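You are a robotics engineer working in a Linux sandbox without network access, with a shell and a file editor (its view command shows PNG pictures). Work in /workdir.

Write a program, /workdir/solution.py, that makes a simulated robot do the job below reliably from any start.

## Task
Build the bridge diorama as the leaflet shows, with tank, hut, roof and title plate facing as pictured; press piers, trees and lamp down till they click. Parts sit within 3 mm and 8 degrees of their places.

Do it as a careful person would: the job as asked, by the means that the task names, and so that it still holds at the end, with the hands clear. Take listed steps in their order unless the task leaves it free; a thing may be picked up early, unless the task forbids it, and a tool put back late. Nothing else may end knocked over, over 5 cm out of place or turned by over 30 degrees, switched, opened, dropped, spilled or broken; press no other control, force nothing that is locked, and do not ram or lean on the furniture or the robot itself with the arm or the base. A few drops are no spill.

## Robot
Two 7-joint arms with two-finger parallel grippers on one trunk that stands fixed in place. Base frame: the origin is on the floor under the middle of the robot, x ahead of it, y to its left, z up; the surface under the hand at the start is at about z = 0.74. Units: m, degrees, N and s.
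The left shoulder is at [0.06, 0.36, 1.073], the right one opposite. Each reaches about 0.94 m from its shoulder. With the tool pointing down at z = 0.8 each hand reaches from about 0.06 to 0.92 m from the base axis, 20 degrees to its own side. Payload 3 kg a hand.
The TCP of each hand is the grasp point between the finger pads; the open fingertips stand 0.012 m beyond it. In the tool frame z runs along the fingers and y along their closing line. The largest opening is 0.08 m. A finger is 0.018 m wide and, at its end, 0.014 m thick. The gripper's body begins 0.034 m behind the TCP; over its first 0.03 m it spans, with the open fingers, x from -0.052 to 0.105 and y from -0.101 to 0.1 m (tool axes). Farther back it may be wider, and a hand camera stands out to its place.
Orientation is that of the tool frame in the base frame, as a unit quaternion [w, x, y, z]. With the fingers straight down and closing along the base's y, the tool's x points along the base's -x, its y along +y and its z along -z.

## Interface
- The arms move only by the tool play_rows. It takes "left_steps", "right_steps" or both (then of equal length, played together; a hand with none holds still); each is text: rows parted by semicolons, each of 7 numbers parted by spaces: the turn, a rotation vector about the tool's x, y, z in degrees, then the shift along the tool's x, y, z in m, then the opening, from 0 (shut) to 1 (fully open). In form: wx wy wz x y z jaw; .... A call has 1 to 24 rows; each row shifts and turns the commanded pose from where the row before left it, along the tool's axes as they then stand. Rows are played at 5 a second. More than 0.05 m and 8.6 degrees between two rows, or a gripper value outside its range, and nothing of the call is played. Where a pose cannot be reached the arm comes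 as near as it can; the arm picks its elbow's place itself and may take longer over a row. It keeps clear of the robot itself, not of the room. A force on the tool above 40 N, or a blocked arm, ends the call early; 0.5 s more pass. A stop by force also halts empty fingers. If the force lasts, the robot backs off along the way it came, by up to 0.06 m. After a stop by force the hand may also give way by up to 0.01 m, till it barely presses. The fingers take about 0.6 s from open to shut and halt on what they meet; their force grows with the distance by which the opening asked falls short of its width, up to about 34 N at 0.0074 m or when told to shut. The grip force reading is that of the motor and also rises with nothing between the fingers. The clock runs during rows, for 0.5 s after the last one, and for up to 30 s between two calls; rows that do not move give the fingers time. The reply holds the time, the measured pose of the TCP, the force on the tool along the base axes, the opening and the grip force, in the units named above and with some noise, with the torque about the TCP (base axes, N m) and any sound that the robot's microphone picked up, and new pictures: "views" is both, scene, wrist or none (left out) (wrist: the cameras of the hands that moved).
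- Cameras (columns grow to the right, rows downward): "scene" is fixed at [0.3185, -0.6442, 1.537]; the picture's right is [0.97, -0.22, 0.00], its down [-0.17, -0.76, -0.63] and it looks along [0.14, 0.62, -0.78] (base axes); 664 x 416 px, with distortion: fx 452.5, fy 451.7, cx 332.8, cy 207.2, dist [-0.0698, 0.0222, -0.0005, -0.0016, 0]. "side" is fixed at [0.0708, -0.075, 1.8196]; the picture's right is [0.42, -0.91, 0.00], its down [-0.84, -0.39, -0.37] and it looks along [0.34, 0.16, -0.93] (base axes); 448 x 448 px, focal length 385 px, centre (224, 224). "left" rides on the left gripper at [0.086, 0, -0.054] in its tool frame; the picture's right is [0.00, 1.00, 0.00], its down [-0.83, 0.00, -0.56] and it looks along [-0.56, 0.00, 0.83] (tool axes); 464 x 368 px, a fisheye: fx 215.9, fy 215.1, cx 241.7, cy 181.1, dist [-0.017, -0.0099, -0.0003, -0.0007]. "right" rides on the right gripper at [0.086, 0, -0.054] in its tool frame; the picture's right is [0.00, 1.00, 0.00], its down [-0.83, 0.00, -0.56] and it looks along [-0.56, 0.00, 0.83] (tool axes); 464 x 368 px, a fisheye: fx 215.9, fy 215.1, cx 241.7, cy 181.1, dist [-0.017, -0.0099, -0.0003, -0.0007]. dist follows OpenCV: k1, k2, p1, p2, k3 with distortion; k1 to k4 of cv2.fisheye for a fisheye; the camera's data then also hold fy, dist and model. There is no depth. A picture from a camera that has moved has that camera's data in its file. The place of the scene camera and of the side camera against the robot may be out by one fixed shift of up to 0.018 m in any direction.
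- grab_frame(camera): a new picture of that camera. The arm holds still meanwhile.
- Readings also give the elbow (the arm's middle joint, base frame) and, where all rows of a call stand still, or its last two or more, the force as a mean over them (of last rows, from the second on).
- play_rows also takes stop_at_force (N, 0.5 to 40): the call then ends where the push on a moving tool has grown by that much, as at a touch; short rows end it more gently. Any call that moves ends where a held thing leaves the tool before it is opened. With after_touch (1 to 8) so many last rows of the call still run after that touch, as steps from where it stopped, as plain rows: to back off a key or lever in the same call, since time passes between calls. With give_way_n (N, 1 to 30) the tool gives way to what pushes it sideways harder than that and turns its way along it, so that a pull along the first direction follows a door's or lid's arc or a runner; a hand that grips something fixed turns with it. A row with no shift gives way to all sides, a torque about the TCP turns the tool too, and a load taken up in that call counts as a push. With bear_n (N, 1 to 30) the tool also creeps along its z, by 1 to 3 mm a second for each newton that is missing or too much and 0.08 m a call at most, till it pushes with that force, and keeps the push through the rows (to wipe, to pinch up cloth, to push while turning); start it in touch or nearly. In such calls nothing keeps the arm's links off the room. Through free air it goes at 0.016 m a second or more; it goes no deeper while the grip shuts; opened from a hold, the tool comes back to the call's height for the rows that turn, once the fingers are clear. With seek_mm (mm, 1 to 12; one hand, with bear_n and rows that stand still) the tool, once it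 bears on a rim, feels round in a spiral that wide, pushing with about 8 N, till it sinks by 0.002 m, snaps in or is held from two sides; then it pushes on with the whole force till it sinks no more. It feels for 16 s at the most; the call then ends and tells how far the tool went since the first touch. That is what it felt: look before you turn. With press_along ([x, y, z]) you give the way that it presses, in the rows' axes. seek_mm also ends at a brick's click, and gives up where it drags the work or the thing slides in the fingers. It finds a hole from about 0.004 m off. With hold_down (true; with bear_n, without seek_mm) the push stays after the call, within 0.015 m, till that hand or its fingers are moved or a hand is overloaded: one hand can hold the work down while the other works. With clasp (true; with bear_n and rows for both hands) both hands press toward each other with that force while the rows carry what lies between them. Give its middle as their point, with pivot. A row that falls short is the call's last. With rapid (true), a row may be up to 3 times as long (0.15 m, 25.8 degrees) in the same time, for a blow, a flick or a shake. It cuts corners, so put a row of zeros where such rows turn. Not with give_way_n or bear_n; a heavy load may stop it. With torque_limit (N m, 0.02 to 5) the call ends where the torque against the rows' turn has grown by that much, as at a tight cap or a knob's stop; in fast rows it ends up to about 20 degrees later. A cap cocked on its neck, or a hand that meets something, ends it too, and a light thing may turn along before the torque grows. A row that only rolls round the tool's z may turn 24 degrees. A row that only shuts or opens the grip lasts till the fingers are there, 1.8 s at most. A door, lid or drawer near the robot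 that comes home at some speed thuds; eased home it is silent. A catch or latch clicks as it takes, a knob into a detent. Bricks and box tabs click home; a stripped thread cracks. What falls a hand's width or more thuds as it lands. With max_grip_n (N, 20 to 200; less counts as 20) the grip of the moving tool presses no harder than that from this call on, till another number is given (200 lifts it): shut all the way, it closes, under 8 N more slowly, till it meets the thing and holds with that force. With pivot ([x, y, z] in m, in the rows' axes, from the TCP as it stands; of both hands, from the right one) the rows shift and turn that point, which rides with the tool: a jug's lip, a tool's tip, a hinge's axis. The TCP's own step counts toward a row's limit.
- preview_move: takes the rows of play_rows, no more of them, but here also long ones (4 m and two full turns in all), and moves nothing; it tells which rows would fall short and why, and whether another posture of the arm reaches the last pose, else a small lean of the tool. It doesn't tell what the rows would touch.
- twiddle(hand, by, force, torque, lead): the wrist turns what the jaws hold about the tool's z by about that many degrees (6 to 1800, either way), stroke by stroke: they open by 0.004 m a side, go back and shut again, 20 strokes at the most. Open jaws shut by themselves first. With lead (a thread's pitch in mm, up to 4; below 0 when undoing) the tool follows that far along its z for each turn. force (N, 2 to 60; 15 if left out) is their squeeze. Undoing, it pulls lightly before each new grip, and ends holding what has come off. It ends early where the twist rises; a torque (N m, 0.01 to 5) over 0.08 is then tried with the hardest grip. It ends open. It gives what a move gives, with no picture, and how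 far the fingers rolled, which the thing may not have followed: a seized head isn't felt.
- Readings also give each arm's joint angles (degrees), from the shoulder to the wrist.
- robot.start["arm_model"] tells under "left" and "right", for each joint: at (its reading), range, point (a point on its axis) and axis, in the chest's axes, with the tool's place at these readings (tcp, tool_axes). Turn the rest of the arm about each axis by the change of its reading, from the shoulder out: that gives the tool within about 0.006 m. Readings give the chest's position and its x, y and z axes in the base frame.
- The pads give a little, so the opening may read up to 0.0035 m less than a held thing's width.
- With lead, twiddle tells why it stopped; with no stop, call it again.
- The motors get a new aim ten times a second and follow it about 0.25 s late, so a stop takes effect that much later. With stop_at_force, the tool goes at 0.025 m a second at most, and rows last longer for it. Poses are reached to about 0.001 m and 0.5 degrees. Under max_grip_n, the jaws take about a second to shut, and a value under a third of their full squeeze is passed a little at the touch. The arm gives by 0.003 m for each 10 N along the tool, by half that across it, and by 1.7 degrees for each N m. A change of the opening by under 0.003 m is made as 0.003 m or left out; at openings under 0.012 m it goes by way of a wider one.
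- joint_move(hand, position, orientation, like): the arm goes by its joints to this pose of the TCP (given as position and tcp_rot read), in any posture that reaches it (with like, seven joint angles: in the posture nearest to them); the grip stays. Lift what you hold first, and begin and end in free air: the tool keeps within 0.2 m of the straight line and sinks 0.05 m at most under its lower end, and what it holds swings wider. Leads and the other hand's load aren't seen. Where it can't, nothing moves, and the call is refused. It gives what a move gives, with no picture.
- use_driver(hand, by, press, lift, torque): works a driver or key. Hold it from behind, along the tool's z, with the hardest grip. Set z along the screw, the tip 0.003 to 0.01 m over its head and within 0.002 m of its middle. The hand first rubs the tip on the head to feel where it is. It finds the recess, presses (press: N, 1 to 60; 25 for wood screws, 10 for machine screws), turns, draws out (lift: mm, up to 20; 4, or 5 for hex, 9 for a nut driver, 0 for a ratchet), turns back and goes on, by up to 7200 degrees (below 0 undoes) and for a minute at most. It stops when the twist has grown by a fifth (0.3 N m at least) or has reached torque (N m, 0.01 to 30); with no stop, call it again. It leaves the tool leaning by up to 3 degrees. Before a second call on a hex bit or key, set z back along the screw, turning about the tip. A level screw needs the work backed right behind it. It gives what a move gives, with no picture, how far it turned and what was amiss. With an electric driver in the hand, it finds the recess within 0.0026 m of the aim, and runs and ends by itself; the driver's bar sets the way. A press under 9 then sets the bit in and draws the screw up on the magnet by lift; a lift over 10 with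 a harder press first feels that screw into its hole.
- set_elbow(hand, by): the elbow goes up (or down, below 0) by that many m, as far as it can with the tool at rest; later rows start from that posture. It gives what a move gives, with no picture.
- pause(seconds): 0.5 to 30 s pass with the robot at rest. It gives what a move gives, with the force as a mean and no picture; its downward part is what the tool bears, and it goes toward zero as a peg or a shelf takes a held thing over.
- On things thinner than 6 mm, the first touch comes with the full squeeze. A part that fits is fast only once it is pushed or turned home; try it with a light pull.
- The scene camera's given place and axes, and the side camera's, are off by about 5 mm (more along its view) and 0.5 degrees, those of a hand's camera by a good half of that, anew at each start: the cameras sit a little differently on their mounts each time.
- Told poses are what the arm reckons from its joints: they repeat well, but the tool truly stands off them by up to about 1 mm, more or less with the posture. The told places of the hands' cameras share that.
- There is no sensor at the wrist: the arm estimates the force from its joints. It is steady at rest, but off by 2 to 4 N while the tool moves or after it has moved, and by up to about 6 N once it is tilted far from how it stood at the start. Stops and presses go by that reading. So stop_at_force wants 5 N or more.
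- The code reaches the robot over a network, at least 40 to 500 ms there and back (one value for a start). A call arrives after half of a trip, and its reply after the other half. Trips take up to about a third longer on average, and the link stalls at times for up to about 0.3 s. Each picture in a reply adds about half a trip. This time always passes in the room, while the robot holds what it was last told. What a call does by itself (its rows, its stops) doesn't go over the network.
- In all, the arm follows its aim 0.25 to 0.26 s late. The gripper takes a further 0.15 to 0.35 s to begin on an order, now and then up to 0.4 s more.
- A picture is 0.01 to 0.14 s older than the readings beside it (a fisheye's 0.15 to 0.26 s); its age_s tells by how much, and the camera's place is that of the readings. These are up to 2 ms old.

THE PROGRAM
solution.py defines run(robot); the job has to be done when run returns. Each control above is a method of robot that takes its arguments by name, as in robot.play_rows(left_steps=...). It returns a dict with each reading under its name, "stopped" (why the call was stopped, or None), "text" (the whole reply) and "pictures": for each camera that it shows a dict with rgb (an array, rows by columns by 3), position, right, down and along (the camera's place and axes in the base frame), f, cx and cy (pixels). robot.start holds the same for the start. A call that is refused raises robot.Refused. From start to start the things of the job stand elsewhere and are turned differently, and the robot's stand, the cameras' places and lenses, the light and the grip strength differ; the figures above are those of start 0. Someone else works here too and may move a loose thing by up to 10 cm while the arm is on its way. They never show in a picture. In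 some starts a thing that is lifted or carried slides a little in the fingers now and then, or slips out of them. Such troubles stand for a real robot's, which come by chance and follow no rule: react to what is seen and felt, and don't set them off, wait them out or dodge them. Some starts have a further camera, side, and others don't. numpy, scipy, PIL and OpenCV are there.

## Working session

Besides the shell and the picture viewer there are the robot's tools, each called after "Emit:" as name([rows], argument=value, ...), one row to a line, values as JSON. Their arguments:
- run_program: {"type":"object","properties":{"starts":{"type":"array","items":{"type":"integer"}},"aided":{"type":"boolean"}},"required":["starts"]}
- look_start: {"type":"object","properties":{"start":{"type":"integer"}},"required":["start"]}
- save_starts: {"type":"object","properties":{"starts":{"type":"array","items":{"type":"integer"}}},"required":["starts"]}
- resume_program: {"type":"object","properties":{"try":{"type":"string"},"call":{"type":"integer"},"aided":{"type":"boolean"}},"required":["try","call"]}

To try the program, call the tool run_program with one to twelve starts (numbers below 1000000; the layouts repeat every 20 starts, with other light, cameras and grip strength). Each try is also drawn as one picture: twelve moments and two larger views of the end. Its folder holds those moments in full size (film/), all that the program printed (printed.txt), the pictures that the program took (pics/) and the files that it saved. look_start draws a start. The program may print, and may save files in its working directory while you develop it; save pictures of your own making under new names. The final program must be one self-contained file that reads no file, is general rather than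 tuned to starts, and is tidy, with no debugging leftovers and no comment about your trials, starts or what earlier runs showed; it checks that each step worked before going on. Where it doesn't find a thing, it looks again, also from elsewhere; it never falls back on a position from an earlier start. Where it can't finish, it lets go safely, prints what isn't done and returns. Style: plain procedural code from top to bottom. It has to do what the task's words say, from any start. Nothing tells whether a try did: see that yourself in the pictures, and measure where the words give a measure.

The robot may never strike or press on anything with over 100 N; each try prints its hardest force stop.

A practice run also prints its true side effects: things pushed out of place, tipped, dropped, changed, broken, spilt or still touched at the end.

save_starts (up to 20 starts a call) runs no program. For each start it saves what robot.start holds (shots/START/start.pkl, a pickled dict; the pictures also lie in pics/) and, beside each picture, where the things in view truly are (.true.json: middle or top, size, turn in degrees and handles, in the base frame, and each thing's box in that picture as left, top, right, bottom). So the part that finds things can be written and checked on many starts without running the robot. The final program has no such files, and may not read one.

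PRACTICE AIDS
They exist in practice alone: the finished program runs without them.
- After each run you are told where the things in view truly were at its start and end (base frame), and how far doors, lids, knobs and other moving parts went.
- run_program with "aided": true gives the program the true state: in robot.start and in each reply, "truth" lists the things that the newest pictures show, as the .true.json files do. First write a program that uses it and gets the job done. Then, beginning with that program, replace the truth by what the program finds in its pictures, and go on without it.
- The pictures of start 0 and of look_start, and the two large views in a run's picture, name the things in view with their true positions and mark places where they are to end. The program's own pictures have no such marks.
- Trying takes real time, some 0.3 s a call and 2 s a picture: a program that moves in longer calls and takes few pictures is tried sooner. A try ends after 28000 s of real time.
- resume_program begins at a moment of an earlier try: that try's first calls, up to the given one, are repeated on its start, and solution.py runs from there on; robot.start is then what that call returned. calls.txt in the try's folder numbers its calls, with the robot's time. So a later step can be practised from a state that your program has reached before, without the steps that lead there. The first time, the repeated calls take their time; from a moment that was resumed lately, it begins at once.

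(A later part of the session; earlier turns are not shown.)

```bash
cd /workdir; cat dev/rep.py dev/shapefit.py dev/off.py; cat tmp/t12.py tmp/t39.py; ls runs | tail -40
```

```text
# replay harness for debug runs
exec(open('/workdir/dev/off.py').read())
def open_run(name):
    d=pickle.load(open(f'/workdir/runs/{name}/dbg.pkl','rb')); set_up(Record(start=dict(d['start'],pictures=d['pics'])))
    for h in HANDS: arms[h].mount=d['arms'][h]['mount']; arms[h].white=d['arms'][h]['white']
    for k,v in d['world'].items(): setattr(world,k,v)
    return d['log']
def enter(e):
    world.reading=e['reading']; p=dict(e['pic']); p['rgb']=cv2.imdecode(p['rgb'],1)
    v=make_view(e['hand'],p); v.e=e; import copy
    world.things=[Record(**copy.deepcopy(t)) for t in e['things']]
    for h in HANDS: arms[h].load=None
    for t in world.things:
        if t.hand: t.pose=v.tool@inv(getattr(t,'held',t.grasp.pose)); arms[t.hand].load=t
    if len(world.things)>1: world.base,world.leaflet=world.things[:2]
    return v
def truth_of(e,t):
    c=[x for x in e['truth'] if kind_of(x)==t.kind]
    return min(c,key=lambda x:np.linalg.norm(np.array(x['centre'])-middle_of(t))) if c else None
def caller(e): return '/'.join(x for x in e['stack'] if x not in('g','snapshot','call'))
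exec(open('/workdir/dev/off.py').read())
src=open('/workdir/src/32_fit.py').read()
src=src.replace("    start, end = apply(thing.pose, shape.vertices[start[shown]])","    ia, ib = start[shown], end[shown]\n    start, end = apply(thing.pose, shape.vertices[start[shown]])").replace("    return points[keep], pixels[keep]","    STASH[:] = ia[edge][keep], ib[edge][keep], share[keep]\n    return points[keep], pixels[keep]")
STASH=[]; exec(src)
CAL={**pickle.load(open('/workdir/tmp/cal_0.pkl','rb')),**pickle.load(open('/workdir/tmp/cal_10.pkl','rb'))}
def groups(kind,starts=range(20)):
    G=[]; tag={'tank':'model'}.get(kind,kind)
    for s in starts:
        vs=open_start(s); whiten(vs)
        for h in HANDS: arms[h].mount=CAL[s][h]
        A=dict(arms); gs={}
        for v in vs:
            if v.tag!=tag: continue
            W=set_world(v.e); c=[t for t in W if t.kind==kind]
            t=min(c,key=lambda t:np.linalg.norm(project(v,apply(t.pose,SHAPES[kind].middle))-v.centre))
            if kind=='base': t.pose=CAL[s]['base']
            if kind=='lamp':
                best=None
                for yaw in range(0,360,10):
                    for dz in (0,):
                        u=Record(**vars(t)); u.pose=frame((*t.truth['centre'][:2],TABLE+.008))@turn('z',yaw)@turn('y',93)@shift(z=-33.5)
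                        uv=project(v,apply(u.pose,[(0,0,.005),(0,0,.01),(0,0,.03),(0,0,.04),(0,0,.058)]))
                        sc=likeness(tones(v,sample(v.rgb,uv[None])[0]),[MATERIALS.index(m) for m in('iron',)*4+('glow',)]).sum()
                        if best is None or sc>best[0]: best=(sc,u.pose)
                t.pose=best[1]
            g=gs.setdefault(tuple(t.truth['centre']),Record(s=s,arms=A,thing=t,world=W,views=[])); g.views.append(v); del v.e
        G+=gs.values()
    return G
def use(g): arms.update(g.arms); world.things=g.world
def shapefit(kind,fn,par,G,reaches=(4,4,3,3,2,2,2),fixed=(),zfree=1e-6,cal=False,tilt=False):
    keys=[k for k in par if k not in fixed]; n=len(keys)
    verts=lambda p:np.concatenate([np.array(s,float) for _,s in fn(p)])*MM
    SHAPES[kind]=make_shape(fn(par))
    for g in G: use(g); refine(g.thing,g.views,reaches=(8,8,6,4))
    for R in reaches:
        SHAPES[kind]=make_shape(fn(par)); V=verts(par); dV=[(verts({**par,k:par[k]+.01})-V)/.01 for k in keys]
        H=np.eye(n)*3; b=np.zeros(n); keep=[]; sup=[]
        for g in G:
            use(g); t=g.thing; m=6+3*len(g.views)+12
            pri=np.r_[np.zeros(n),np.array([.02,.02,zfree,1e-6,1e-6,.3])**-2,np.full(3*len(g.views),(.25*MM)**-2),np.tile(np.repeat([0.004,0.006],3),2)**-2 if cal else np.full(12,1e14)]
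            Hg=np.diag(pri); bg=np.zeros(n+m); piv=frame(apply(t.pose,SHAPES[kind].middle))
            for i,v in enumerate(g.views):
                P,sl,off,w=edge_misfit(v,t,R)
                if not len(P): continue
                ia,ib,sh=STASH; J=np.zeros((len(P),n+m)); sup.append(w.mean())
                for j,d in enumerate(dV): J[:,j]=(((d[ia]+(d[ib]-d[ia])*sh[:,None])@t.pose[:3,:3].T)*sl).sum(1)
                J[:,n:n+6]=lever(piv,P,sl); J[:,n+6+3*i:n+9+3*i]=sl
                k=n+m-12+6*HANDS.index(v.hand); J[:,k:k+6]=-lever(camera(v),P,sl)
                Hg+=(J.T*w)@J; bg+=(J.T*w)@off
            Ci=np.linalg.inv(Hg[n:,n:]); B=Hg[:n,n:]; H+=Hg[:n,:n]-B@Ci@B.T; b+=bg[:n]-B@Ci@bg[n:]; keep.append((Ci,B,bg[n:],piv))
        x=np.linalg.solve(H,b)
        for k,d in zip(keys,x): par[k]+=d
        for g,(Ci,B,bg,piv) in zip(G,keep):
            y=Ci@(bg-B.T@x); g.thing.pose=piv@twist(y[:6])@inv(piv)@g.thing.pose
            for h,c in zip(HANDS,y[-12:].reshape(2,6)): g.arms[h].mount=g.arms[h].mount@twist(c)
    SHAPES[kind]=make_shape(fn(par))
    E=np.array([apply(g.thing.pose,SHAPES[kind].middle)-g.thing.truth['centre'] for g in G])*1000
    print(kind,{k:round(float(v),2) for k,v in par.items()},'sup',np.mean(sup).round(3),'err mean',E.mean(0),'sd',E.std(0))
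    return par
# offline harness: exec sources, load dataset views
import sys,glob; sys.path[:0]=['/workdir','/workdir/tmp','/workdir/dev']
for f in sorted(glob.glob('/workdir/src/*.py')): exec(compile(open(f).read(),f,'exec'))
from ds import load,things as tthings,named
from mont import mont
import pickle,time
np.set_printoptions(precision=2,suppress=True,linewidth=200)
KIND={'diorama base':'base','bridge pier':'pier','bridge deck':'deck','bridge truss':'truss','forest green model':'tank','title plate':'plate','model tree':'tree'}
def kind_of(x):
    n=x['name'].split()[-1]; n={'model':'tank'}.get(n,n)
    if x['name']=='diorama leaflet': return 'leaflet'
    return n if n in SHAPES and n!='leaflet' else None
def true_thing(x):
    k=kind_of(x); c=np.array(x['centre'])
    if x['tilt']>45:
        T=frame(c)@turn('z',x['yaw']+180)@turn('y',x['tilt'])@frame(-SHAPES[k].middle)
        if k=='pier': T[2,3]=TABLE+.010
        if k=='tree': T[2,3]=TABLE+.013
    else: T=on_table(c[0],c[1],x['yaw'])
    return Record(kind=k,name=k,pose=T,hand=None,truth=x)
def true_things(e): return [true_thing(x) for x in tthings(e) if kind_of(x) in SHAPES]
def open_start(s):
    d=load(s); set_up(Record(start=dict(d['start'],pictures=d['pics']))); vs=[]
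    for e in d['log']:
        world.reading=e['reading']; v=make_view(e['hand'],e['pic']); v.tag=e['tag']; v.e=e; vs.append(v)
    return vs
def crop(v,tgt,half,n=400):
    p=camera(v)[:3,3]; d=np.array(tgt)-p; L=np.linalg.norm(d); d/=L
    r=unit(np.cross(d,camera(v)[:3,1]*-1)); u=np.cross(d,r)
    g=(np.arange(n)-n/2+.5)/(n/2)*half
    uv=project(v,np.array(tgt)+g[None,:,None]*r+g[:,None,None]*u).astype(np.float32)
    im=cv2.remap(v.rgb[...,::-1].copy(),uv,None,cv2.INTER_CUBIC)
    im=np.clip(255*(im.clip(0)/255)**.7,0,255).astype(np.uint8)
    def to(P):
        Q=P-p; return np.c_[Q@r,Q@u]/(Q@d)[:,None]*L/half*n/2+n/2-.5
    return im,to
def dots(im,xy,col=(255,0,255),s=2):
    for x,y in np.round(xy).astype(int):
        if 0<=x<im.shape[1] and 0<=y<im.shape[0]: im[y:y+s,x:x+s]=col
GRID=np.stack(np.meshgrid(np.arange(464.),np.arange(368.)),-1)
def whiten(vs):
    for h in HANDS:
        px=[]
        for v in vs:
            if v.hand==h and v.tag=='survey':
                uv=GRID[::4,::4].reshape(-1,2); P=on_level(v,rays(v,uv)); ok=usable(v,uv)&(P[:,0]>.42)&(P[:,0]<.7)&(abs(P[:,1])<.55)
                px.append(v.rgb[::4,::4].reshape(-1,3)[ok])
        px=np.concatenate(px); arms[h].white=np.median(px,0)
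        for _ in range(2):
            t=tones(Record(hand=h),px); arms[h].white=px[(np.hypot(t[0],t[1])<.015)&(t[2]>-.4)].mean(0)
def set_world(e):
    world.things=true_things(e)
    for i,t in enumerate(world.things): t.name=t.kind+str(i)
    return world.things
def show(v,t,half=None,n=400):
    sh=SHAPES[t.kind]; im,to=crop(v,apply(t.pose,sh.middle),half or sh.radius*1.1,n)
    P,sl,off,w=edge_misfit(v,t,2)
    if len(P): dots(im,to(P[w>.3]),(255,0,255)); dots(im,to(P[w<=.3]),(0,255,255))
    return im
exec(open('/workdir/dev/shapefit.py').read())
def base(p):
    return ([("plinth", box(-162, 162, -88, 88, 0, p['pl'])), ("water", box(-p['bx'], p['bx'], -p['wy'], p['wy'], 10, p['wt']))]
    + [("grass on soil", box(p['bx'] * s, p['ox'] * s, p['rd'] * t, p['by'] * t, 10, p['bt'])) for s in BOTH for t in BOTH]
    + [("road on soil", box(p['bx'] * s, p['ox'] * s, -p['rd'], p['rd'], 10, p['bt'])) for s in BOTH]
    + fence("stone", -p['px'], 0, p['sx'], p['sy'], p['sw'], 12, p['st']) + fence("stone", p['px'], 0, p['sx'], p['sy'], p['sw'], 12, p['st'])
    + fence("plinth", p['qx0'], p['qy0'], p['qx'], p['qy'], p['qw'], 12, p['qt'])
    + [("stone", box(p['hx']-p['hw'], p['hx']+p['hw'], p['hy']-p['hw'], p['hy']+p['hw'], 40, p['ht']))]
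    + [("peg", lathe([(3, 40), (3, 49), (2, 51)], x, y, 8)) for x, y in ((p['lx'],p['ly']),(p['ax'],p['ay']),(p['cx'],p['cy']))])
G=groups('base')
p=dict(pl=12,bx=76,wy=84,wt=13,ox=158,rd=28,by=84,bt=41.5,px=40,sx=10.45,sy=44.45,sw=3,st=18,qx0=0,qy0=-72,qx=38.6,qy=7.4,qw=2.2,qt=17,hx=120,hy=57,hw=14.6,ht=46.6,lx=102,ly=-46,ax=-108,ay=-56,cx=-122,cy=58)
shapefit('base',base,p,G,reaches=(3,2,2,2,2,2),cal=True)
def tank(p):
    return [("olive", [(x, y * s, z) for s in BOTH for x, y, z in (
        (p['a0'], p['aw'], 0), (p['a1'], p['aw'], 0), (p['r0'], p['w'], p['rz']), (p['r1'], p['tw'], p['t']), (p['f0'], p['w'], p['fz']), (p['f1'], p['tw'], p['t']), (p['n'], p['nw'], p['nz']))]),
             ("olive", [(x, y * s, z) for s in BOTH for x, y, z in (
                 (p['b0'], p['c0'], 18), (p['b1'], p['c1'], 18), (p['b2'], p['c2'], 18), (p['b3'], p['c3'], 18),
                 (p['d0'], p['e0'], p['T']), (p['d1'], p['e1'], p['T']), (p['d2'], p['e2'], p['T']), (p['d3'], p['e3'], p['T']))]),
             ("olive", prism('y',-p['g'],p['g'],[(0,p['g0']-p['g']),(0,p['g0']+p['g']),(67,p['g1']-p['g']),(67,p['g1']+p['g'])]))]
p=dict(a0=-55,a1=24,aw=24,r0=-66,r1=-64.3,rz=13.6,w=25,tw=25,t=19,f0=29.6,fz=15.6,f1=16.6,n=37,nw=17.5,nz=13.8,b0=-37,b1=-22,b2=-4,b3=5,c0=13,c1=18.5,c2=17,c3=5.5,d0=-35,d1=-21,d2=-3.4,d3=5.5,e0=12,e1=16.3,e2=15.3,e3=5.5,T=32,g=1.2,g0=27.7,g1=27.7)
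G=groups('tank'); shapefit('tank',tank,p,G,reaches=(4,3,3,3,2,2,2))
exec(open('/workdir/dev/rep.py').read())
ims=[]
for a in sys.argv[1:]:
    r,n=a.split(':'); log=open_run(r); e=log[int(n)-1]; v=enter(e); b=world.base
    good=log[16]['things'][0]['pose']; x=truth_of(e,b); print('survey',(apply(good,SHAPES['base'].middle)-x['centre'])/MM, math.degrees(math.atan2(good[1,0],good[0,0])),x['yaw'])
    b.pose=good.copy()
    for t in world.things:
        if t.seat is not None: t.pose=b.pose@t.seat
    def draw():
        k=3; im=cv2.resize(np.clip(255*(v.rgb[...,::-1]/255)**.6,0,255).astype(np.uint8),None,fx=k,fy=k,interpolation=cv2.INTER_CUBIC); P,sl,off,w=edge_misfit(v,b,4); px=(project(v,P)+.5)*k-1
        dots(im,px[w>.3]); dots(im,px[w<=.3],(0,255,255)); ims.append(im[500:900,60:1380])
    draw()
    for fr in (ON_TABLE,ANY_WAY):
        b.pose=good.copy(); m=refine(b,[v],fr); D=inv(good)@b.pose; print(a,m,D[:3,3]/MM,np.degrees(rotvec(D)),'at slot',(apply(D,(0,-.072,.015))-(0,-.072,.015))/MM)
    draw()
mont(ims,'/workdir/tmp/a.png',1,1)
012_start4
012_start5
012_start6
012_start7
012_start8
012_start9
013_start10
013_start11
013_start12
013_start13
013_start14
013_start15
013_start16
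013_start17
013_start18
013_start19
014_start0
014_start1
015_start0
015_start10
015_start2
015_start3
015_start4
015_start5
015_start6
015_start7
015_start8
015_start9
016_start0
016_start11
016_start12
016_start13
016_start14
016_start15
016_start16
016_start17
016_start18
016_start19
016_start5
016_start8
```

```bash
cd /workdir; grep -n "plate" runs/016_start14/log.txt | head -40; echo; grep -n "tank" runs/016_start18/log.txt | head -70
```

```text
1:[53 79s p16] survey cpu 47 ['base', 'leaflet', 'deck', 'tank', 'roof', 'truss', 'truss', 'plate', 'tree', 'tree', 'hut', 'pier', 'pier', 'lamp'] {'left': array([ 0.7, -1.1,  0.8]), 'right': array([-1.1, -1.7, -6.9])}
81:[253 442s p47] PLAN plate cpu 0.6: insert l 0.4 w76 tilt0 at [ 327.8 -194.6] gcost 0.0 > l 3.2 w76 tilt0 at [414.    3.9]
82:[257 449s p48]   spot plate True cpu 0.2 est-true [-0.3  0.9  0.4] yaw -0.4 tilt 0.0/0
89:[270 473s p50]     TAP plate height 6.3 F [0.7 3.4 0. ] TRUE off base-axes [ 2.7 -0.1  4.5] tap-axes [0.0 2.7] yaw 0.0 tilt 0
92:[275 479s p51]     TAP plate height 6.4 F [ 1.7  1.  -0.6] TRUE off base-axes [1.8 1.  4.5] tap-axes [-1.0 1.8] yaw 0.0 tilt 0
95:[280 485s p52]     TAP plate height 5.1 F [ 2.5  0.3 -0.8] TRUE off base-axes [ 2.7 -1.1  5.5] tap-axes [1.0 2.7] yaw 0.0 tilt 0
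98:[285 491s p53]     TAP plate height 5.4 F [ 1.6  1.8 -1. ] TRUE off base-axes [ 1.7 -0.   4.5] tap-axes [0.0 1.7] yaw 0.0 tilt 0
101:[290 497s p54]     TAP plate height 6.9 F [ 0.9  0.8 -0.8] TRUE off base-axes [ 3.7 -0.1  5.5] tap-axes [0.1 3.7] yaw 0.0 tilt 1
104:[295 503s p55]     TAP plate height 4.8 F [ 0.5  1.3 -0.5] TRUE off base-axes [1.8 1.  4.5] tap-axes [-1.0 1.8] yaw 0.0 tilt 0
107:[300 509s p56]     TAP plate height 7.5 F [0.7 1.2 0.5] TRUE off base-axes [ 3.7 -0.1  5.5] tap-axes [0.1 3.7] yaw 0.0 tilt 1
110:[305 515s p57]     TAP plate height 4.2 F [ 1.1  1.2 -0.6] TRUE off base-axes [ 1.7 -0.   4.5] tap-axes [0.0 1.7] yaw 0.0 tilt 1
113:[310 521s p58]     TAP plate height 5.7 F [0.6 0.  0.4] TRUE off base-axes [ 3.7 -1.1  5.5] tap-axes [1.1 3.7] yaw 0.0 tilt 1
116:[315 527s p59]     TAP plate height 7.5 F [0.  0.7 1.4] TRUE off base-axes [2.8 1.9 5.5] tap-axes [-1.9 2.8] yaw 0.0 tilt 0
119:[320 533s p60]     TAP plate height 5.3 F [ 1.   1.3 -0.1] TRUE off base-axes [ 3.7 -1.1  5.5] tap-axes [1.1 3.7] yaw 0.0 tilt 1
122:[325 539s p61]     TAP plate height 5.7 F [0.7 2.8 0.4] TRUE off base-axes [2.8 1.9 5.5] tap-axes [-1.9 2.8] yaw 1.0 tilt 0
125:[330 545s p62]     TAP plate height 5.2 F [ 1.   1.1 -0.1] TRUE off base-axes [4.8 1.9 5.5] tap-axes [-1.9 4.8] yaw 0.0 tilt 1
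128:[335 551s p63]     TAP plate height 6.1 F [2.1 2.4 0.9] TRUE off base-axes [ 1.7 -1.   4.5] tap-axes [1.0 1.7] yaw 0.0 tilt 0
131:[340 557s p64]     TAP plate height 7.0 F [ 0.5  1.5 -0.6] TRUE off base-axes [ 4.7 -1.1  5.5] tap-axes [1.1 4.7] yaw 0.0 tilt 1
134:[345 563s p65]     TAP plate height 6.9 F [ 0.6  1.3 -0.6] TRUE off base-axes [ 1.7 -0.   4.5] tap-axes [0.0 1.7] yaw 0.0 tilt 1
137:[350 569s p66]     TAP plate height 5.2 F [ 0.5  1.4 -0.3] TRUE off base-axes [ 4.7 -0.1  5.5] tap-axes [0.1 4.7] yaw 0.0 tilt 1
140:[355 574s p67]     TAP plate height 6.4 F [ 0.9  2.1 -0.5] TRUE off base-axes [1.8 1.  4.5] tap-axes [-1.0 1.8] yaw 0.0 tilt 0
143:[360 580s p68]     TAP plate height 5.3 F [1.1 2.2 0.3] TRUE off base-axes [5.8 0.9 5.5] tap-axes [-0.9 5.8] yaw 0.0 tilt 1
146:[365 586s p69]     TAP plate height 5.9 F [0.4 0.6 0.3] TRUE off base-axes [ 1.7 -0.   4.5] tap-axes [0.0 1.7] yaw 0.0 tilt 1
149:[370 592s p70]     TAP plate height 6.9 F [ 1.3 -0.3  0.1] TRUE off base-axes [ 5.7 -1.1  5.5] tap-axes [1.1 5.7] yaw 0.0 tilt 1
152:[375 598s p71]     TAP plate height 5.1 F [ 1.6  0.1 -0.5] TRUE off base-axes [3.8 1.9 5.5] tap-axes [-1.9 3.8] yaw 0.0 tilt 1
155:[380 604s p72]     TAP plate height 6.0 F [1.4 0.7 1. ] TRUE off base-axes [ 2.7 -3.1  6.5] tap-axes [3.0 2.7] yaw 0.0 tilt 1
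156:Trying again: the plate does not go into its place.
157:[383 608s p72] PLAN plate cpu 2.3: lay l 0.0 held gcost 0.0 > l 0.0 w76 tilt0 at [559.8 355. ]
159:[392 625s p73] PLAN plate cpu 0.6: insert l 0.0 w76 tilt15 at [559.8 355. ] gcost 0.3 > l 1.8 w76 tilt15 at [413.1   1.4]
160:[396 632s p74]   spot plate True cpu 0.2 est-true [-0.3 -0.3  0.4] yaw 0.1 tilt 0.0/0
163:Trying again: the plate has slipped out of the fingers.
165:[416 660s p78]   examined plate True cpu 4 at [558.8 306.8] est-true [-0.7 -0.   0.3] yaw -0.5 tilt 0.0/0
166:[416 660s p78] PLAN plate cpu 0.5: insert l 0.0 w76 tilt15 at [551.3 330. ] gcost 0.3 > l 1.8 w76 tilt15 at [413.1   1.4]
167:[420 670s p79]   spot plate True cpu 0.4 est-true [-0.3  0.4  0.4] yaw -0.6 tilt 0.0/0
169:Trying again: the plate has slipped out of the fingers.
172:[442 703s p84]   examined plate True cpu 4 at [551.  330.5] est-true [-0.4 -0.4 -0.6]  tilt 89.8/90
173:[442 703s p84] PLAN plate cpu 4.1: pass l 0.1 w18.69999999999999 tilt22 at [547.5 338.7] gcost 1.5 > 
174:[446 716s p85]   spot plate True cpu 0.2 est-true [-0.   0.2 -0.6]  tilt 89.8/90
178:[460 743s p86] PLAN plate cpu 3.7: lay r 0.0 held gcost 1.3 > r 0.6 w14.0 tilt0 at [304.8 -95. ]
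180:[469 764s p87] PLAN plate cpu 1.1: insert r 0.2 w76 tilt15 at [304.8 -95. ] gcost 0.3 > r 1.8 w76 tilt15 at [413.1   1.4]

1:[53 78s p16] survey cpu 48 ['base', 'leaflet', 'deck', 'tank', 'roof', 'truss', 'truss', 'plate', 'tree', 'tree', 'hut', 'pier', 'pier', 'lamp'] {'left': array([-1.4,  3. ,  7.8]), 'right': array([-3.8,  3.6,  1.5])}
100:[258 388s p50] PLAN tank cpu 0.4: insert r 0.1 w50 tilt0 at [ 434.4 -234. ] gcost 0.0 > r 1.0 w50 tilt0 at [563.1  95.4]
101:[263 396s p51]   spot tank True cpu 0.5 est-true [ 0.5 -1.1 -0.9] yaw 0.3 tilt 0.0/0
108:[275 414s p53]     TAP tank height 6.1 F [ 0.  -0.7 -0.4] TRUE off base-axes [-1.3 -0.3  6.3] tap-axes [1.3 0.3] yaw 0.0 tilt 1
111:[280 420s p54]     TAP tank height 8.0 F [ 0.  -1.  -0.6] TRUE off base-axes [-0.3 -0.4  8.3] tap-axes [0.3 0.4] yaw 1.0 tilt 2
114:[285 425s p55]     TAP tank height 5.1 F [-1.1 -2.6 -0.1] TRUE off base-axes [-3.3 -0.2  5.3] tap-axes [3.3 0.2] yaw 0.0 tilt 2
117:[290 431s p56]     TAP tank height 3.8 F [-1.3 -1.8 -1.6] TRUE off base-axes [-0.2  1.6  4.3] tap-axes [0.2 -1.6] yaw 0.0 tilt 3
120:[295 436s p57]     TAP tank height 3.1 F [-0.3 -1.3  0.1] TRUE off base-axes [ 0.7 -0.4  3.3] tap-axes [-0.7 0.4] yaw 1.0 tilt 3
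123:[300 442s p58]     TAP tank height 3.2 F [ 1.  -2.6 -1.1] TRUE off base-axes [0.8 1.6 3.3] tap-axes [-0.8 -1.6] yaw 0.0 tilt 4
126:[305 448s p59]     TAP tank height 3.2 F [ 0.1 -3.1  0.5] TRUE off base-axes [0.7 0.6 3.3] tap-axes [-0.7 -0.6] yaw 0.0 tilt 4
129:[310 453s p60]     TAP tank height 3.2 F [-1.7 -1.8 -0.7] TRUE off base-axes [-3.3  0.8  3.3] tap-axes [3.3 -0.8] yaw 0.0 tilt 4
132:[315 459s p61]     TAP tank height 6.4 F [-0.2 -2.9 -0.3] TRUE off base-axes [-1.4 -1.3  6.3] tap-axes [1.4 1.3] yaw 0.0 tilt 4
135:[320 464s p62]     TAP tank height 3.3 F [-0.4 -2.4 -1.5] TRUE off base-axes [0.7 0.6 3.3] tap-axes [-0.7 -0.6] yaw 0.0 tilt 4
138:[325 470s p63]     TAP tank height 3.3 F [ 0.4 -0.5 -2.8] TRUE off base-axes [-3.3  0.8  3.3] tap-axes [3.3 -0.8] yaw 0.0 tilt 4
141:[330 476s p64]     TAP tank height 2.8 F [-1.1 -0.2 -2.7] TRUE off base-axes [1.7 0.5 3.3] tap-axes [-1.7 -0.5] yaw 0.0 tilt 4
144:[335 482s p65]     TAP tank height 3.1 F [ 0.1 -2.2 -0.5] TRUE off base-axes [0.7 0.6 3.3] tap-axes [-0.7 -0.6] yaw 0.0 tilt 4
147:[340 487s p66]     TAP tank height 3.3 F [-1.3 -0.5 -0.1] TRUE off base-axes [-3.2  1.8  3.3] tap-axes [3.2 -1.8] yaw 0.0 tilt 4
150:[345 493s p67]     TAP tank height 3.6 F [ 1.2 -0.1 -0.6] TRUE off base-axes [-1.3  0.7  3.3] tap-axes [1.3 -0.7] yaw 0.0 tilt 3
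153:[350 498s p68]     TAP tank height 5.9 F [ 0.7 -1.1  0.3] TRUE off base-axes [-0.2  2.6  6.3] tap-axes [0.1 -2.6] yaw 0.0 tilt 4
156:[355 503s p69]     TAP tank height 6.2 F [-0.3 -1.1 -3. ] TRUE off base-axes [-0.4 -1.4  6.3] tap-axes [0.4 1.4] yaw 0.0 tilt 4
159:[360 509s p70]     TAP tank height 2.9 F [ 2.3 -2.  -0.1] TRUE off base-axes [0.8 1.6 3.3] tap-axes [-0.8 -1.6] yaw 0.0 tilt 4
162:[365 514s p71]     TAP tank height 6.3 F [-0.4 -0.3  1.1] TRUE off base-axes [-0.4 -1.4  6.3] tap-axes [0.4 1.4] yaw 0.0 tilt 4
165:[370 519s p72]     TAP tank height 6.7 F [-1.1 -3.6 -1. ] TRUE off base-axes [-3.2  1.8  6.3] tap-axes [3.2 -1.8] yaw 1.0 tilt 4
168:[375 524s p73]     TAP tank height 6.3 F [ 0.  -1.6 -3.1] TRUE off base-axes [-0.4 -1.4  6.3] tap-axes [0.4 1.4] yaw 1.0 tilt 4
171:[380 530s p74]     TAP tank height 3.3 F [-0.9 -3.2 -2.8] TRUE off base-axes [2.7 0.5 3.3] tap-axes [-2.7 -0.5] yaw 1.0 tilt 4
174:[385 536s p75]     TAP tank height 3.4 F [-0.6 -2.5 -2. ] TRUE off base-axes [-4.3 -0.2  3.3] tap-axes [4.3 0.2] yaw 0.0 tilt 4
175:Trying again: the tank does not go into its place.
176:[388 540s p75] PLAN tank cpu 2.6: lay r 0.0 held gcost 0.0 > r 0.3 w50 tilt0 at [378.3 130. ]
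178:[396 554s p76] PLAN tank cpu 0.6: insert l 0.1 w50 tilt0 at [378.3 130. ] gcost 0.0 > l 0.8 w50 tilt0 at [563.7  97. ]
179:[401 562s p77]   spot tank True cpu 0.8 est-true [ 0.8 -0.3 -0.9] yaw 0.3 tilt 0.0/0
185:[413 581s p79]     TAP tank height 3.6 F [-2.1  1.6 -0.7] TRUE off base-axes [1.7 0.5 3.3] tap-axes [1.8 0.5] yaw 1.0 tilt 4
188:[418 586s p80]     TAP tank height 5.5 F [-0.8  0.3 -0.4] TRUE off base-axes [ 0.7 -0.4  3.3] tap-axes [0.7 -0.4] yaw 0.0 tilt 4
191:[423 592s p81]     TAP tank height 5.4 F [-1.8  2.5 -0.7] TRUE off base-axes [2.7 0.5 3.3] tap-axes [2.7 0.4] yaw 1.0 tilt 4
194:[428 596s p82]     TAP tank height 8.9 F [-0.6  0.6  0.6] TRUE off base-axes [ 1.7 -0.5  6.3] tap-axes [1.7 -0.5] yaw 1.0 tilt 3
197:[433 602s p83]     TAP tank height 5.6 F [-0.2  1.6  0.5] TRUE off base-axes [0.7 0.6 3.3] tap-axes [0.7 0.6] yaw 0.0 tilt 3
200:[438 607s p84]     TAP tank height 8.9 F [-2.   2.6 -1.1] TRUE off base-axes [ 0.7 -0.4  6.3] tap-axes [0.7 -0.4] yaw 1.0 tilt 4
203:[443 612s p85]     TAP tank height 5.5 F [-1.3  1.9  0.8] TRUE off base-axes [0.7 0.6 3.3] tap-axes [0.8 0.6] yaw 1.0 tilt 4
206:[448 617s p86]     TAP tank height 9.0 F [ 1.1  2.3 -1. ] TRUE off base-axes [ 1.7 -0.5  6.3] tap-axes [1.7 -0.5] yaw 1.0 tilt 3
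209:[453 623s p87]     TAP tank height 5.5 F [0.4 1.7 0.5] TRUE off base-axes [ 1.7 -0.5  3.3] tap-axes [1.7 -0.5] yaw 0.0 tilt 4
212:[458 628s p88]     TAP tank height 5.8 F [-0.5  1.2  1.2] TRUE off base-axes [-0.3 -0.4  3.3] tap-axes [-0.3 -0.4] yaw 1.0 tilt 4
215:[463 633s p89]     TAP tank height 5.3 F [-1.5  2.  -0.1] TRUE off base-axes [ 2.7 -0.5  3.3] tap-axes [2.7 -0.5] yaw 0.0 tilt 4
218:[468 638s p90]     TAP tank height 8.8 F [-0.4  0.5  1.4] TRUE off base-axes [-0.3 -0.4  6.3] tap-axes [-0.3 -0.4] yaw 0.0 tilt 4
221:[473 644s p91]     TAP tank height 5.8 F [-0.9  2.6 -0.2] TRUE off base-axes [-1.3  0.7  3.3] tap-axes [-1.3 0.7] yaw 0.0 tilt 4
224:[478 649s p92]     TAP tank height 5.5 F [ 1.2  2.3 -0.4] TRUE off base-axes [ 2.7 -0.5  3.3] tap-axes [2.7 -0.5] yaw 0.0 tilt 4
227:[483 654s p93]     TAP tank height 5.6 F [0.2 0.8 0.3] TRUE off base-axes [2.8 1.5 3.3] tap-axes [2.8 1.4] yaw 1.0 tilt 3
230:[488 659s p94]     TAP tank height 8.9 F [-0.7  2.3  0.2] TRUE off base-axes [ 1.7 -0.5  6.3] tap-axes [1.7 -0.5] yaw 1.0 tilt 4
233:[493 664s p95]     TAP tank height 8.7 F [-1.5  1.3  0. ] TRUE off base-axes [0.8 2.6 6.3] tap-axes [0.9 2.6] yaw 1.0 tilt 4
236:[498 669s p96]     TAP tank height 8.7 F [0.7 0.5 0.1] TRUE off base-axes [ 0.7 -0.4  6.3] tap-axes [0.7 -0.4] yaw 0.0 tilt 4
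239:[503 674s p97]     TAP tank height 8.9 F [ 0.   2.2 -0.8] TRUE off base-axes [-0.2  2.6  6.3] tap-axes [-0.1 2.6] yaw 0.0 tilt 4
242:[508 679s p98]     TAP tank height 8.3 F [-0.7  0.8 -0.1] TRUE off base-axes [ 2.6 -1.5  6.3] tap-axes [2.6 -1.5] yaw 0.0 tilt 4
245:[513 684s p99]     TAP tank height 9.0 F [-0.5 -0.1  0.8] TRUE off base-axes [1.8 2.5 6.3] tap-axes [1.9 2.5] yaw 1.0 tilt 3
248:[518 690s p100]     TAP tank height 5.5 F [-0.5  1.1 -1.4] TRUE off base-axes [-1.3  0.7  3.3] tap-axes [-1.2 0.7] yaw 0.0 tilt 4
251:[523 695s p101]     TAP tank height 5.4 F [-1.4  1.9 -0.1] TRUE off base-axes [3.7 0.4 3.3] tap-axes [3.7 0.4] yaw 0.0 tilt 3
252:Trying again: the tank does not go into its place.
253:[526 699s p101] PLAN tank cpu 1.2: lay l 0.0 held gcost 0.0 > l 0.0 w50 tilt0 at [453.  519.7]
255:[534 712s p102] PLAN tank cpu 0.4: insert l 0.0 w50 tilt0 at [453.  519.7] gcost 0.0 > l 0.8 w50 tilt0 at [563.4  95.6]
256:[538 715s p103]   spot tank True cpu 1.2 est-true [-0.4 -0.3 -0.9] yaw 0.2 tilt 0.0/0
262:[550 735s p105]     TAP tank height 3.2 F [0.3 1.9 0. ] TRUE off base-axes [0.7 0.6 3.3] tap-axes [0.7 0.6] yaw 1.0 tilt 4
265:[555 741s p106]     TAP tank height 4.7 F [-2.1  0.4  0.9] TRUE off base-axes [-0.3  0.6  3.3] tap-axes [-0.2 0.6] yaw 1.0 tilt 4
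268:[560 746s p107]     TAP tank height 6.0 F [-0.5  0.8  0.4] TRUE off base-axes [ 2.7 -0.5  3.3] tap-axes [2.7 -0.6] yaw 1.0 tilt 4
271:[565 751s p108]     TAP tank height 5.8 F [-1.3  1.1  0.4] TRUE off base-axes [ 0.7 -0.4  3.3] tap-axes [0.7 -0.4] yaw 1.0 tilt 4
274:[570 756s p109]     TAP tank height 5.6 F [-1.1  0.8  1.2] TRUE off base-axes [0.7 0.6 3.3] tap-axes [0.8 0.6] yaw 1.0 tilt 4
277:[575 761s p110]     TAP tank height 5.8 F [-2.8  0.1 -0.3] TRUE off base-axes [-0.3 -0.4  3.3] tap-axes [-0.3 -0.4] yaw 0.0 tilt 4
280:[580 766s p111]     TAP tank height 9.1 F [-1.9  1.8  0.1] TRUE off base-axes [-0.2  1.6  6.3] tap-axes [-0.2 1.6] yaw 0.0 tilt 4
283:[585 772s p112]     TAP tank height 5.3 F [-0.6  2.9 -0.3] TRUE off base-axes [ 1.7 -0.5  3.3] tap-axes [1.7 -0.5] yaw 1.0 tilt 4
286:[590 777s p113]     TAP tank height 5.4 F [-0.7  2.5  0.1] TRUE off base-axes [1.7 0.5 3.3] tap-axes [1.7 0.5] yaw 0.0 tilt 4
289:[595 782s p114]     TAP tank height 5.8 F [-0.7  0.6  1. ] TRUE off base-axes [-1.3  0.7  3.3] tap-axes [-1.2 0.7] yaw 1.0 tilt 4
292:[600 787s p115]     TAP tank height 5.5 F [-1.   2.3  1.1] TRUE off base-axes [3.7 0.4 3.3] tap-axes [3.7 0.4] yaw 0.0 tilt 4
295:[605 792s p116]     TAP tank height 8.7 F [-0.6  0.3 -1.3] TRUE off base-axes [-1.3 -0.3  6.3] tap-axes [-1.3 -0.3] yaw 1.0 tilt 4
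298:[610 798s p117]     TAP tank height 5.6 F [-0.9  0.6  1.2] TRUE off base-axes [-1.3  0.7  3.3] tap-axes [-1.2 0.7] yaw 1.0 tilt 4
```

```bash
cd /workdir; sed -n 1,108p runs/016_start18/log.txt | cut -c1-190 | grep -v "base est" | head -80; ls runs/016_start18 runs/016_start18/film
```

```text
[53 78s p16] survey cpu 48 ['base', 'leaflet', 'deck', 'tank', 'roof', 'truss', 'truss', 'plate', 'tree', 'tree', 'hut', 'pier', 'pier', 'lamp'] {'left': array([-1.4,  3. ,  7.8]), 'right': 
[53 78s p16] PLAN pier cpu 2.3: lay l 4.6 w15 tilt30 at [378.  133.2] gcost 0.0 > l 0.6 w15 tilt60 at [547. 580.]
[57 117s p17]   spot pier True cpu 1.2 est-true [-0.4  0.3 -0. ]  tilt 90.0/90
[57 117s p17]   facing True est-true [-0.4  0.3 -0. ]  tilt 90.0/90
[61 124s p17]   pick True gap 14.7
[65 133s p18]   load gap 14.7 slid [ 0.   0.3 -2.2] est-true [ 0.6  0.2 -0.8] yaw 0.3 tilt 0.1/3
[70 140s p18] PLAN pier cpu 0.6: insert l 0.1 w20 tilt0 at [547. 580.] gcost 0.0 > l 1.0 w20 tilt0 at [560.1 142.8]
[75 146s p19]   spot pier True cpu 1.2 est-true [-0.1 -0.7 -0. ] yaw 0.3 tilt 0.0/0
[79 154s p19]   pick True gap 19.2
[82 158s p20]   load gap 19.2 slid [ 0.6 -0.  -0.9] est-true [ 0.4 -0.1 -0.3] yaw 0.5 tilt 0.3/0
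[85 162s p21]   load gap 19.2 slid [ 0.5 -0.1 -0.9] est-true [ 1.   0.2 -1.4] yaw 0.2 tilt 0.1/0
[87 166s p21]     TAP pier height 1.1 F [0.2 2.2 2.4] TRUE off base-axes [1.  0.7 2.4] tap-axes [0.7 -1.0] yaw 0.0 tilt 0
[91 171s p21]     press True F 20.4 (unloaded 1.3)
[94 175s p21] PLAN pier cpu 2.0: lay l 0.4 w15 tilt30 at [371.8 294.8] gcost 0.0 > l 0.6 w15 tilt60 at [547. 580.]
[99 185s p22]   spot pier True cpu 1.2 est-true [-0.2  0.3 -0. ]  tilt 90.0/90
[99 185s p22]   facing True est-true [-0.2  0.3 -0. ]  tilt 90.0/90
[103 192s p22]   pick True gap 14.7
[107 198s p23]   load gap 14.7 slid [ 0.1  0.3 -1. ] est-true [ 0.5  0.  -0.2] yaw 0.0 tilt 0.3/1
[112 205s p23] PLAN pier cpu 0.7: insert l 0.1 w20 tilt0 at [547. 580.] gcost 0.0 > l 1.0 w20 tilt0 at [567.   62.5]
[117 212s p24]   spot pier True cpu 1.1 est-true [ 0.5  0.6 -0. ] yaw 0.3 tilt 0.0/0
[121 219s p24]   pick True gap 19.2
[125 224s p25]   load gap 19.2 slid [-0.1 -0.1 -0.9] est-true [ 0.8 -0.6 -1.3] yaw 0.4 tilt 0.2/0
[128 228s p26]   load gap 19.2 slid [-0.  -0.1 -0.9] est-true [ 1.1  0.1 -0.5] yaw 0.1 tilt 0.1/0
[130 232s p26]     TAP pier height 0.9 F [-1.4 -0.5  0. ] TRUE off base-axes [ 0.  -0.8  2.4] tap-axes [-0.8 -0.0] yaw 0.0 tilt 0
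[134 237s p26]     press True F 20.0 (unloaded -0.4)
[137 241s p26] PLAN deck cpu 0.5: insert l 0.1 w56 tilt15 at [397.8 461.1] gcost 0.3 > l 0.2 w56 tilt15 at [563.  102.4]
[141 249s p27]   spot deck True cpu 0.4 est-true [-5.6 -2.5  0.3] yaw 0.6 tilt 0.0/0
[145 256s p27]   pick True gap 55.3
[149 261s p28]   load gap 55.3 slid [-0.   0.8  0.4] est-true [ 1.  -6.2  0.6] yaw 0.4 tilt 0.3/0
[152 265s p29]   load gap 55.3 slid [-0.1  0.6  0.6] est-true [ 1.  -6.2 -0. ] yaw 0.4 tilt 0.3/0
[154 269s p29]     TAP deck height 4.2 F [0.2 0.8 0.4] TRUE off base-axes [-7.   0.5  4.1] tap-axes [-7.0 0.5] yaw 0.0 tilt 4
[157 271s p30]   load gap 55.3 slid [ 0.2 -0.9 -1.5] est-true [ 1.4 -7.7 -1.8] yaw 0.4 tilt 0.8/3
[159 275s p30]     TAP deck height 2.3 F [-0.1  2.6  1.3] TRUE off base-axes [-9.   0.6  4.1] tap-axes [-9.0 0.6] yaw 0.0 tilt 4
[162 277s p31]   load gap 55.3 slid [ 0.1 -0.3 -1.4] est-true [ 0.2 -7.8 -1.6] yaw 0.2 tilt 0.2/3
[164 280s p31]     TAP deck height 2.2 F [0.  1.3 2.1] TRUE off base-axes [-7.   0.5  4.1] tap-axes [-7.0 0.5] yaw 0.0 tilt 4
[167 282s p32]   load gap 55.3 slid [ 0.2 -0.  -1.6] est-true [ 1.  -7.5 -2.3] yaw 0.1 tilt 0.4/3
[169 286s p32]     TAP deck height 2.0 F [-2.1  1.9  0.6] TRUE off base-axes [-7.1 -0.5  4.1] tap-axes [-7.1 -0.5] yaw 0.0 tilt 4
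[172 288s p33]   load gap 55.3 slid [ 0.1 -0.3 -1.7] est-true [ 0.6 -7.6 -2.3] yaw -0.1 tilt 0.4/4
[174 292s p33]     TAP deck height 2.2 F [-1.   2.   0.8] TRUE off base-axes [-7.   0.5  4.1] tap-axes [-7.0 0.5] yaw 0.0 tilt 4
[177 294s p34]   load gap 55.3 slid [ 0.4 -0.3 -1.4] est-true [ 0.8 -7.  -1.5] yaw 0.9 tilt 0.1/4
[179 298s p34]     TAP deck height 2.2 F [ 0.4  1.3 -1. ] TRUE off base-axes [-9.  -0.4  4.1] tap-axes [-9.0 -0.4] yaw 0.0 tilt 4
[182 299s p35]   load gap 55.3 slid [-0.1 -0.  -1.7] est-true [ 0.8 -6.8 -2.5] yaw 0.7 tilt 0.3/4
[184 303s p35]     TAP deck height 2.0 F [-1.8  1.3 -0.7] TRUE off base-axes [-9.   0.6  4.1] tap-axes [-9.0 0.6] yaw 0.0 tilt 4
[187 305s p36]   load gap 55.3 slid [ 0.3  0.1 -1.6] est-true [ 1.4 -7.3 -2. ] yaw 0.7 tilt 0.5/4
[189 309s p36]     TAP deck height 2.3 F [-0.7  0.6  0.2] TRUE off base-axes [-6.1 -0.6  4.1] tap-axes [-6.1 -0.6] yaw 0.0 tilt 4
[192 311s p37]   load gap 55.3 slid [ 0.1 -0.  -1.6] est-true [ 0.5 -7.6 -2.1] yaw -0.2 tilt 0.2/4
[194 314s p37]     TAP deck height 2.3 F [-1.8  0.5 -0.2] TRUE off base-axes [-7.   0.5  4.1] tap-axes [-7.0 0.5] yaw 0.0 tilt 4
[197 316s p38]   load gap 55.3 slid [ 0.4 -0.  -1.4] est-true [ 1.6 -7.3 -2. ] yaw 0.9 tilt 0.3/4
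[199 320s p38]     TAP deck height 2.5 F [-0.1  2.9  0.1] TRUE off base-axes [-10.    0.7   4.1] tap-axes [-10.0 0.7] yaw 0.0 tilt 4
[202 322s p39]   load gap 55.3 slid [ 0.1 -0.3 -1.7] est-true [ 0.8 -7.3 -2.5] yaw 0.7 tilt 0.8/4
[204 326s p39]     TAP deck height 2.0 F [ 0.5  3.8 -0.2] TRUE off base-axes [-6.   0.4  4.1] tap-axes [-6.0 0.4] yaw 0.0 tilt 4
[207 328s p40]   load gap 55.3 slid [ 0.3  0.1 -1.4] est-true [ 1.1 -7.4 -2.1] yaw 0.1 tilt 0.5/4
[209 332s p40]     TAP deck height 2.3 F [0.1 1.1 0.2] TRUE off base-axes [-9.  -0.4  4.1] tap-axes [-9.1 -0.3] yaw 0.0 tilt 4
[212 334s p41]   load gap 55.3 slid [ 0.1  0.  -1.6] est-true [ 1.1 -7.1 -2. ] yaw 0.7 tilt 0.4/4
[214 338s p41]     TAP deck height 2.2 F [-1.6  2.9  1. ] TRUE off base-axes [-10.    0.7   4.1] tap-axes [-10.0 0.6] yaw -1.0 tilt 4
[217 340s p42]   load gap 55.3 slid [ 0.4 -0.1 -1.5] est-true [ 1.5 -7.4 -1.9] yaw 0.2 tilt 0.2/4
[219 344s p42]     TAP deck height 2.3 F [-1.1  1.2  0.8] TRUE off base-axes [-6.   0.4  4.1] tap-axes [-6.0 0.4] yaw 0.0 tilt 4
[222 346s p43]   load gap 55.3 slid [ 0.1  0.  -1.7] est-true [ 1.2 -6.9 -2.7] yaw 0.2 tilt 0.3/3
[224 349s p43]     TAP deck height 1.9 F [-0.5  1.6  2.3] TRUE off base-axes [-6.   0.4  4.1] tap-axes [-6.0 0.4] yaw 0.0 tilt 4
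[227 351s p44]   load gap 55.3 slid [ 0.6 -0.5 -1.5] est-true [ 1.1 -7.2 -2. ] yaw 0.4 tilt 0.2/4
[229 356s p44]     TAP deck height 2.1 F [ 0.9  2.2 -0.2] TRUE off base-axes [-8.1 -0.4  4.1] tap-axes [-8.0 -0.5] yaw 0.0 tilt 4
[232 358s p45]   load gap 55.3 slid [ 0.  -0.1 -2. ] est-true [ 0.6 -7.7 -2.2] yaw -0.2 tilt 0.7/4
[234 361s p45]     TAP deck height 4.8 F [-2.1  2.   0.5] TRUE off base-axes [-7.9  1.6  7.1] tap-axes [-7.9 1.6] yaw 0.0 tilt 1
[237 363s p46]   load gap 55.3 slid [ 0.6 -0.2 -0.8] est-true [ 1.3 -7.6 -0.8] yaw 0.4 tilt 1.0/1
[239 367s p46]     TAP deck height 2.8 F [ 0.4  1.5 -0.1] TRUE off base-axes [-8.1 -0.4  4.1] tap-axes [-8.1 -0.4] yaw 0.0 tilt 4
[242 369s p47]   load gap 55.3 slid [-0.  -0.4 -1.9] est-true [ 1.1 -7.9 -2.3] yaw -0.1 tilt 0.6/4
[244 373s p47]     TAP deck height 2.7 F [-1.9  0.2 -2.1] TRUE off base-axes [-10.    0.7   5.1] tap-axes [-10.0 0.6] yaw -1.0 tilt 4
[247 375s p48]   load gap 55.3 slid [ 0.3 -0.1 -1.4] est-true [ 1.1 -6.8 -1.7] yaw 0.2 tilt 0.4/3
[249 378s p48]     TAP deck height 2.4 F [-0.5  1.4  1.6] TRUE off base-axes [-7.1 -0.5  4.1] tap-axes [-7.1 -0.5] yaw 0.0 tilt 4
[252 380s p49]   load gap 55.3 slid [-0.  -0.2 -1.8] est-true [ 0.7 -7.3 -2.4] yaw 0.3 tilt 0.6/4
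[254 384s p49]     TAP deck height 1.6 F [-1.3  1.7  0.3] TRUE off base-axes [-6.   0.3  4.1] tap-axes [-6.0 0.4] yaw 0.0 tilt 4
[258 388s p50]   SEATED deck True TRUE on base [-6.   0.3] foot 33.0 mid 43.0 yaw 0.0 tilt 4
[258 388s p50] PLAN tank cpu 0.4: insert r 0.1 w50 tilt0 at [ 434.4 -234. ] gcost 0.0 > r 1.0 w50 tilt0 at [563.1  95.4]
[263 396s p51]   spot tank True cpu 0.5 est-true [ 0.5 -1.1 -0.9] yaw 0.3 tilt 0.0/0
[263 396s p51]   facing True est-true [ 0.5 -1.1 -0.9] yaw 0.3 tilt 0.0/0
[267 404s p51]   pick True gap 49.3
[270 407s p52]   load gap 49.3 slid [ 0.5  0.7 -0.7] est-true [-0.2  1.5 -0. ] yaw 0.5 tilt 0.3/1
[273 411s p53]   load gap 49.3 slid [ 0.5  0.8 -0.8] est-true [ 0.4  1.2 -0.1] yaw 0.1 tilt 0.1/0
[275 414s p53]     TAP tank height 6.1 F [ 0.  -0.7 -0.4] TRUE off base-axes [-1.3 -0.3  6.3] tap-axes [1.3 0.3] yaw 0.0 tilt 1
runs/016_start18:
calls.txt
dbg.pkl
film
film.png
log.txt
pics
printed.txt
solution.py

runs/016_start18/film:
00_0s.png
01_61s.png
02_136s.png
03_212s.png
04_332s.png
05_510s.png
06_697s.png
07_953s.png
08_1172s.png
09_1447s.png
10_1689s.png
11_2030s.png
```

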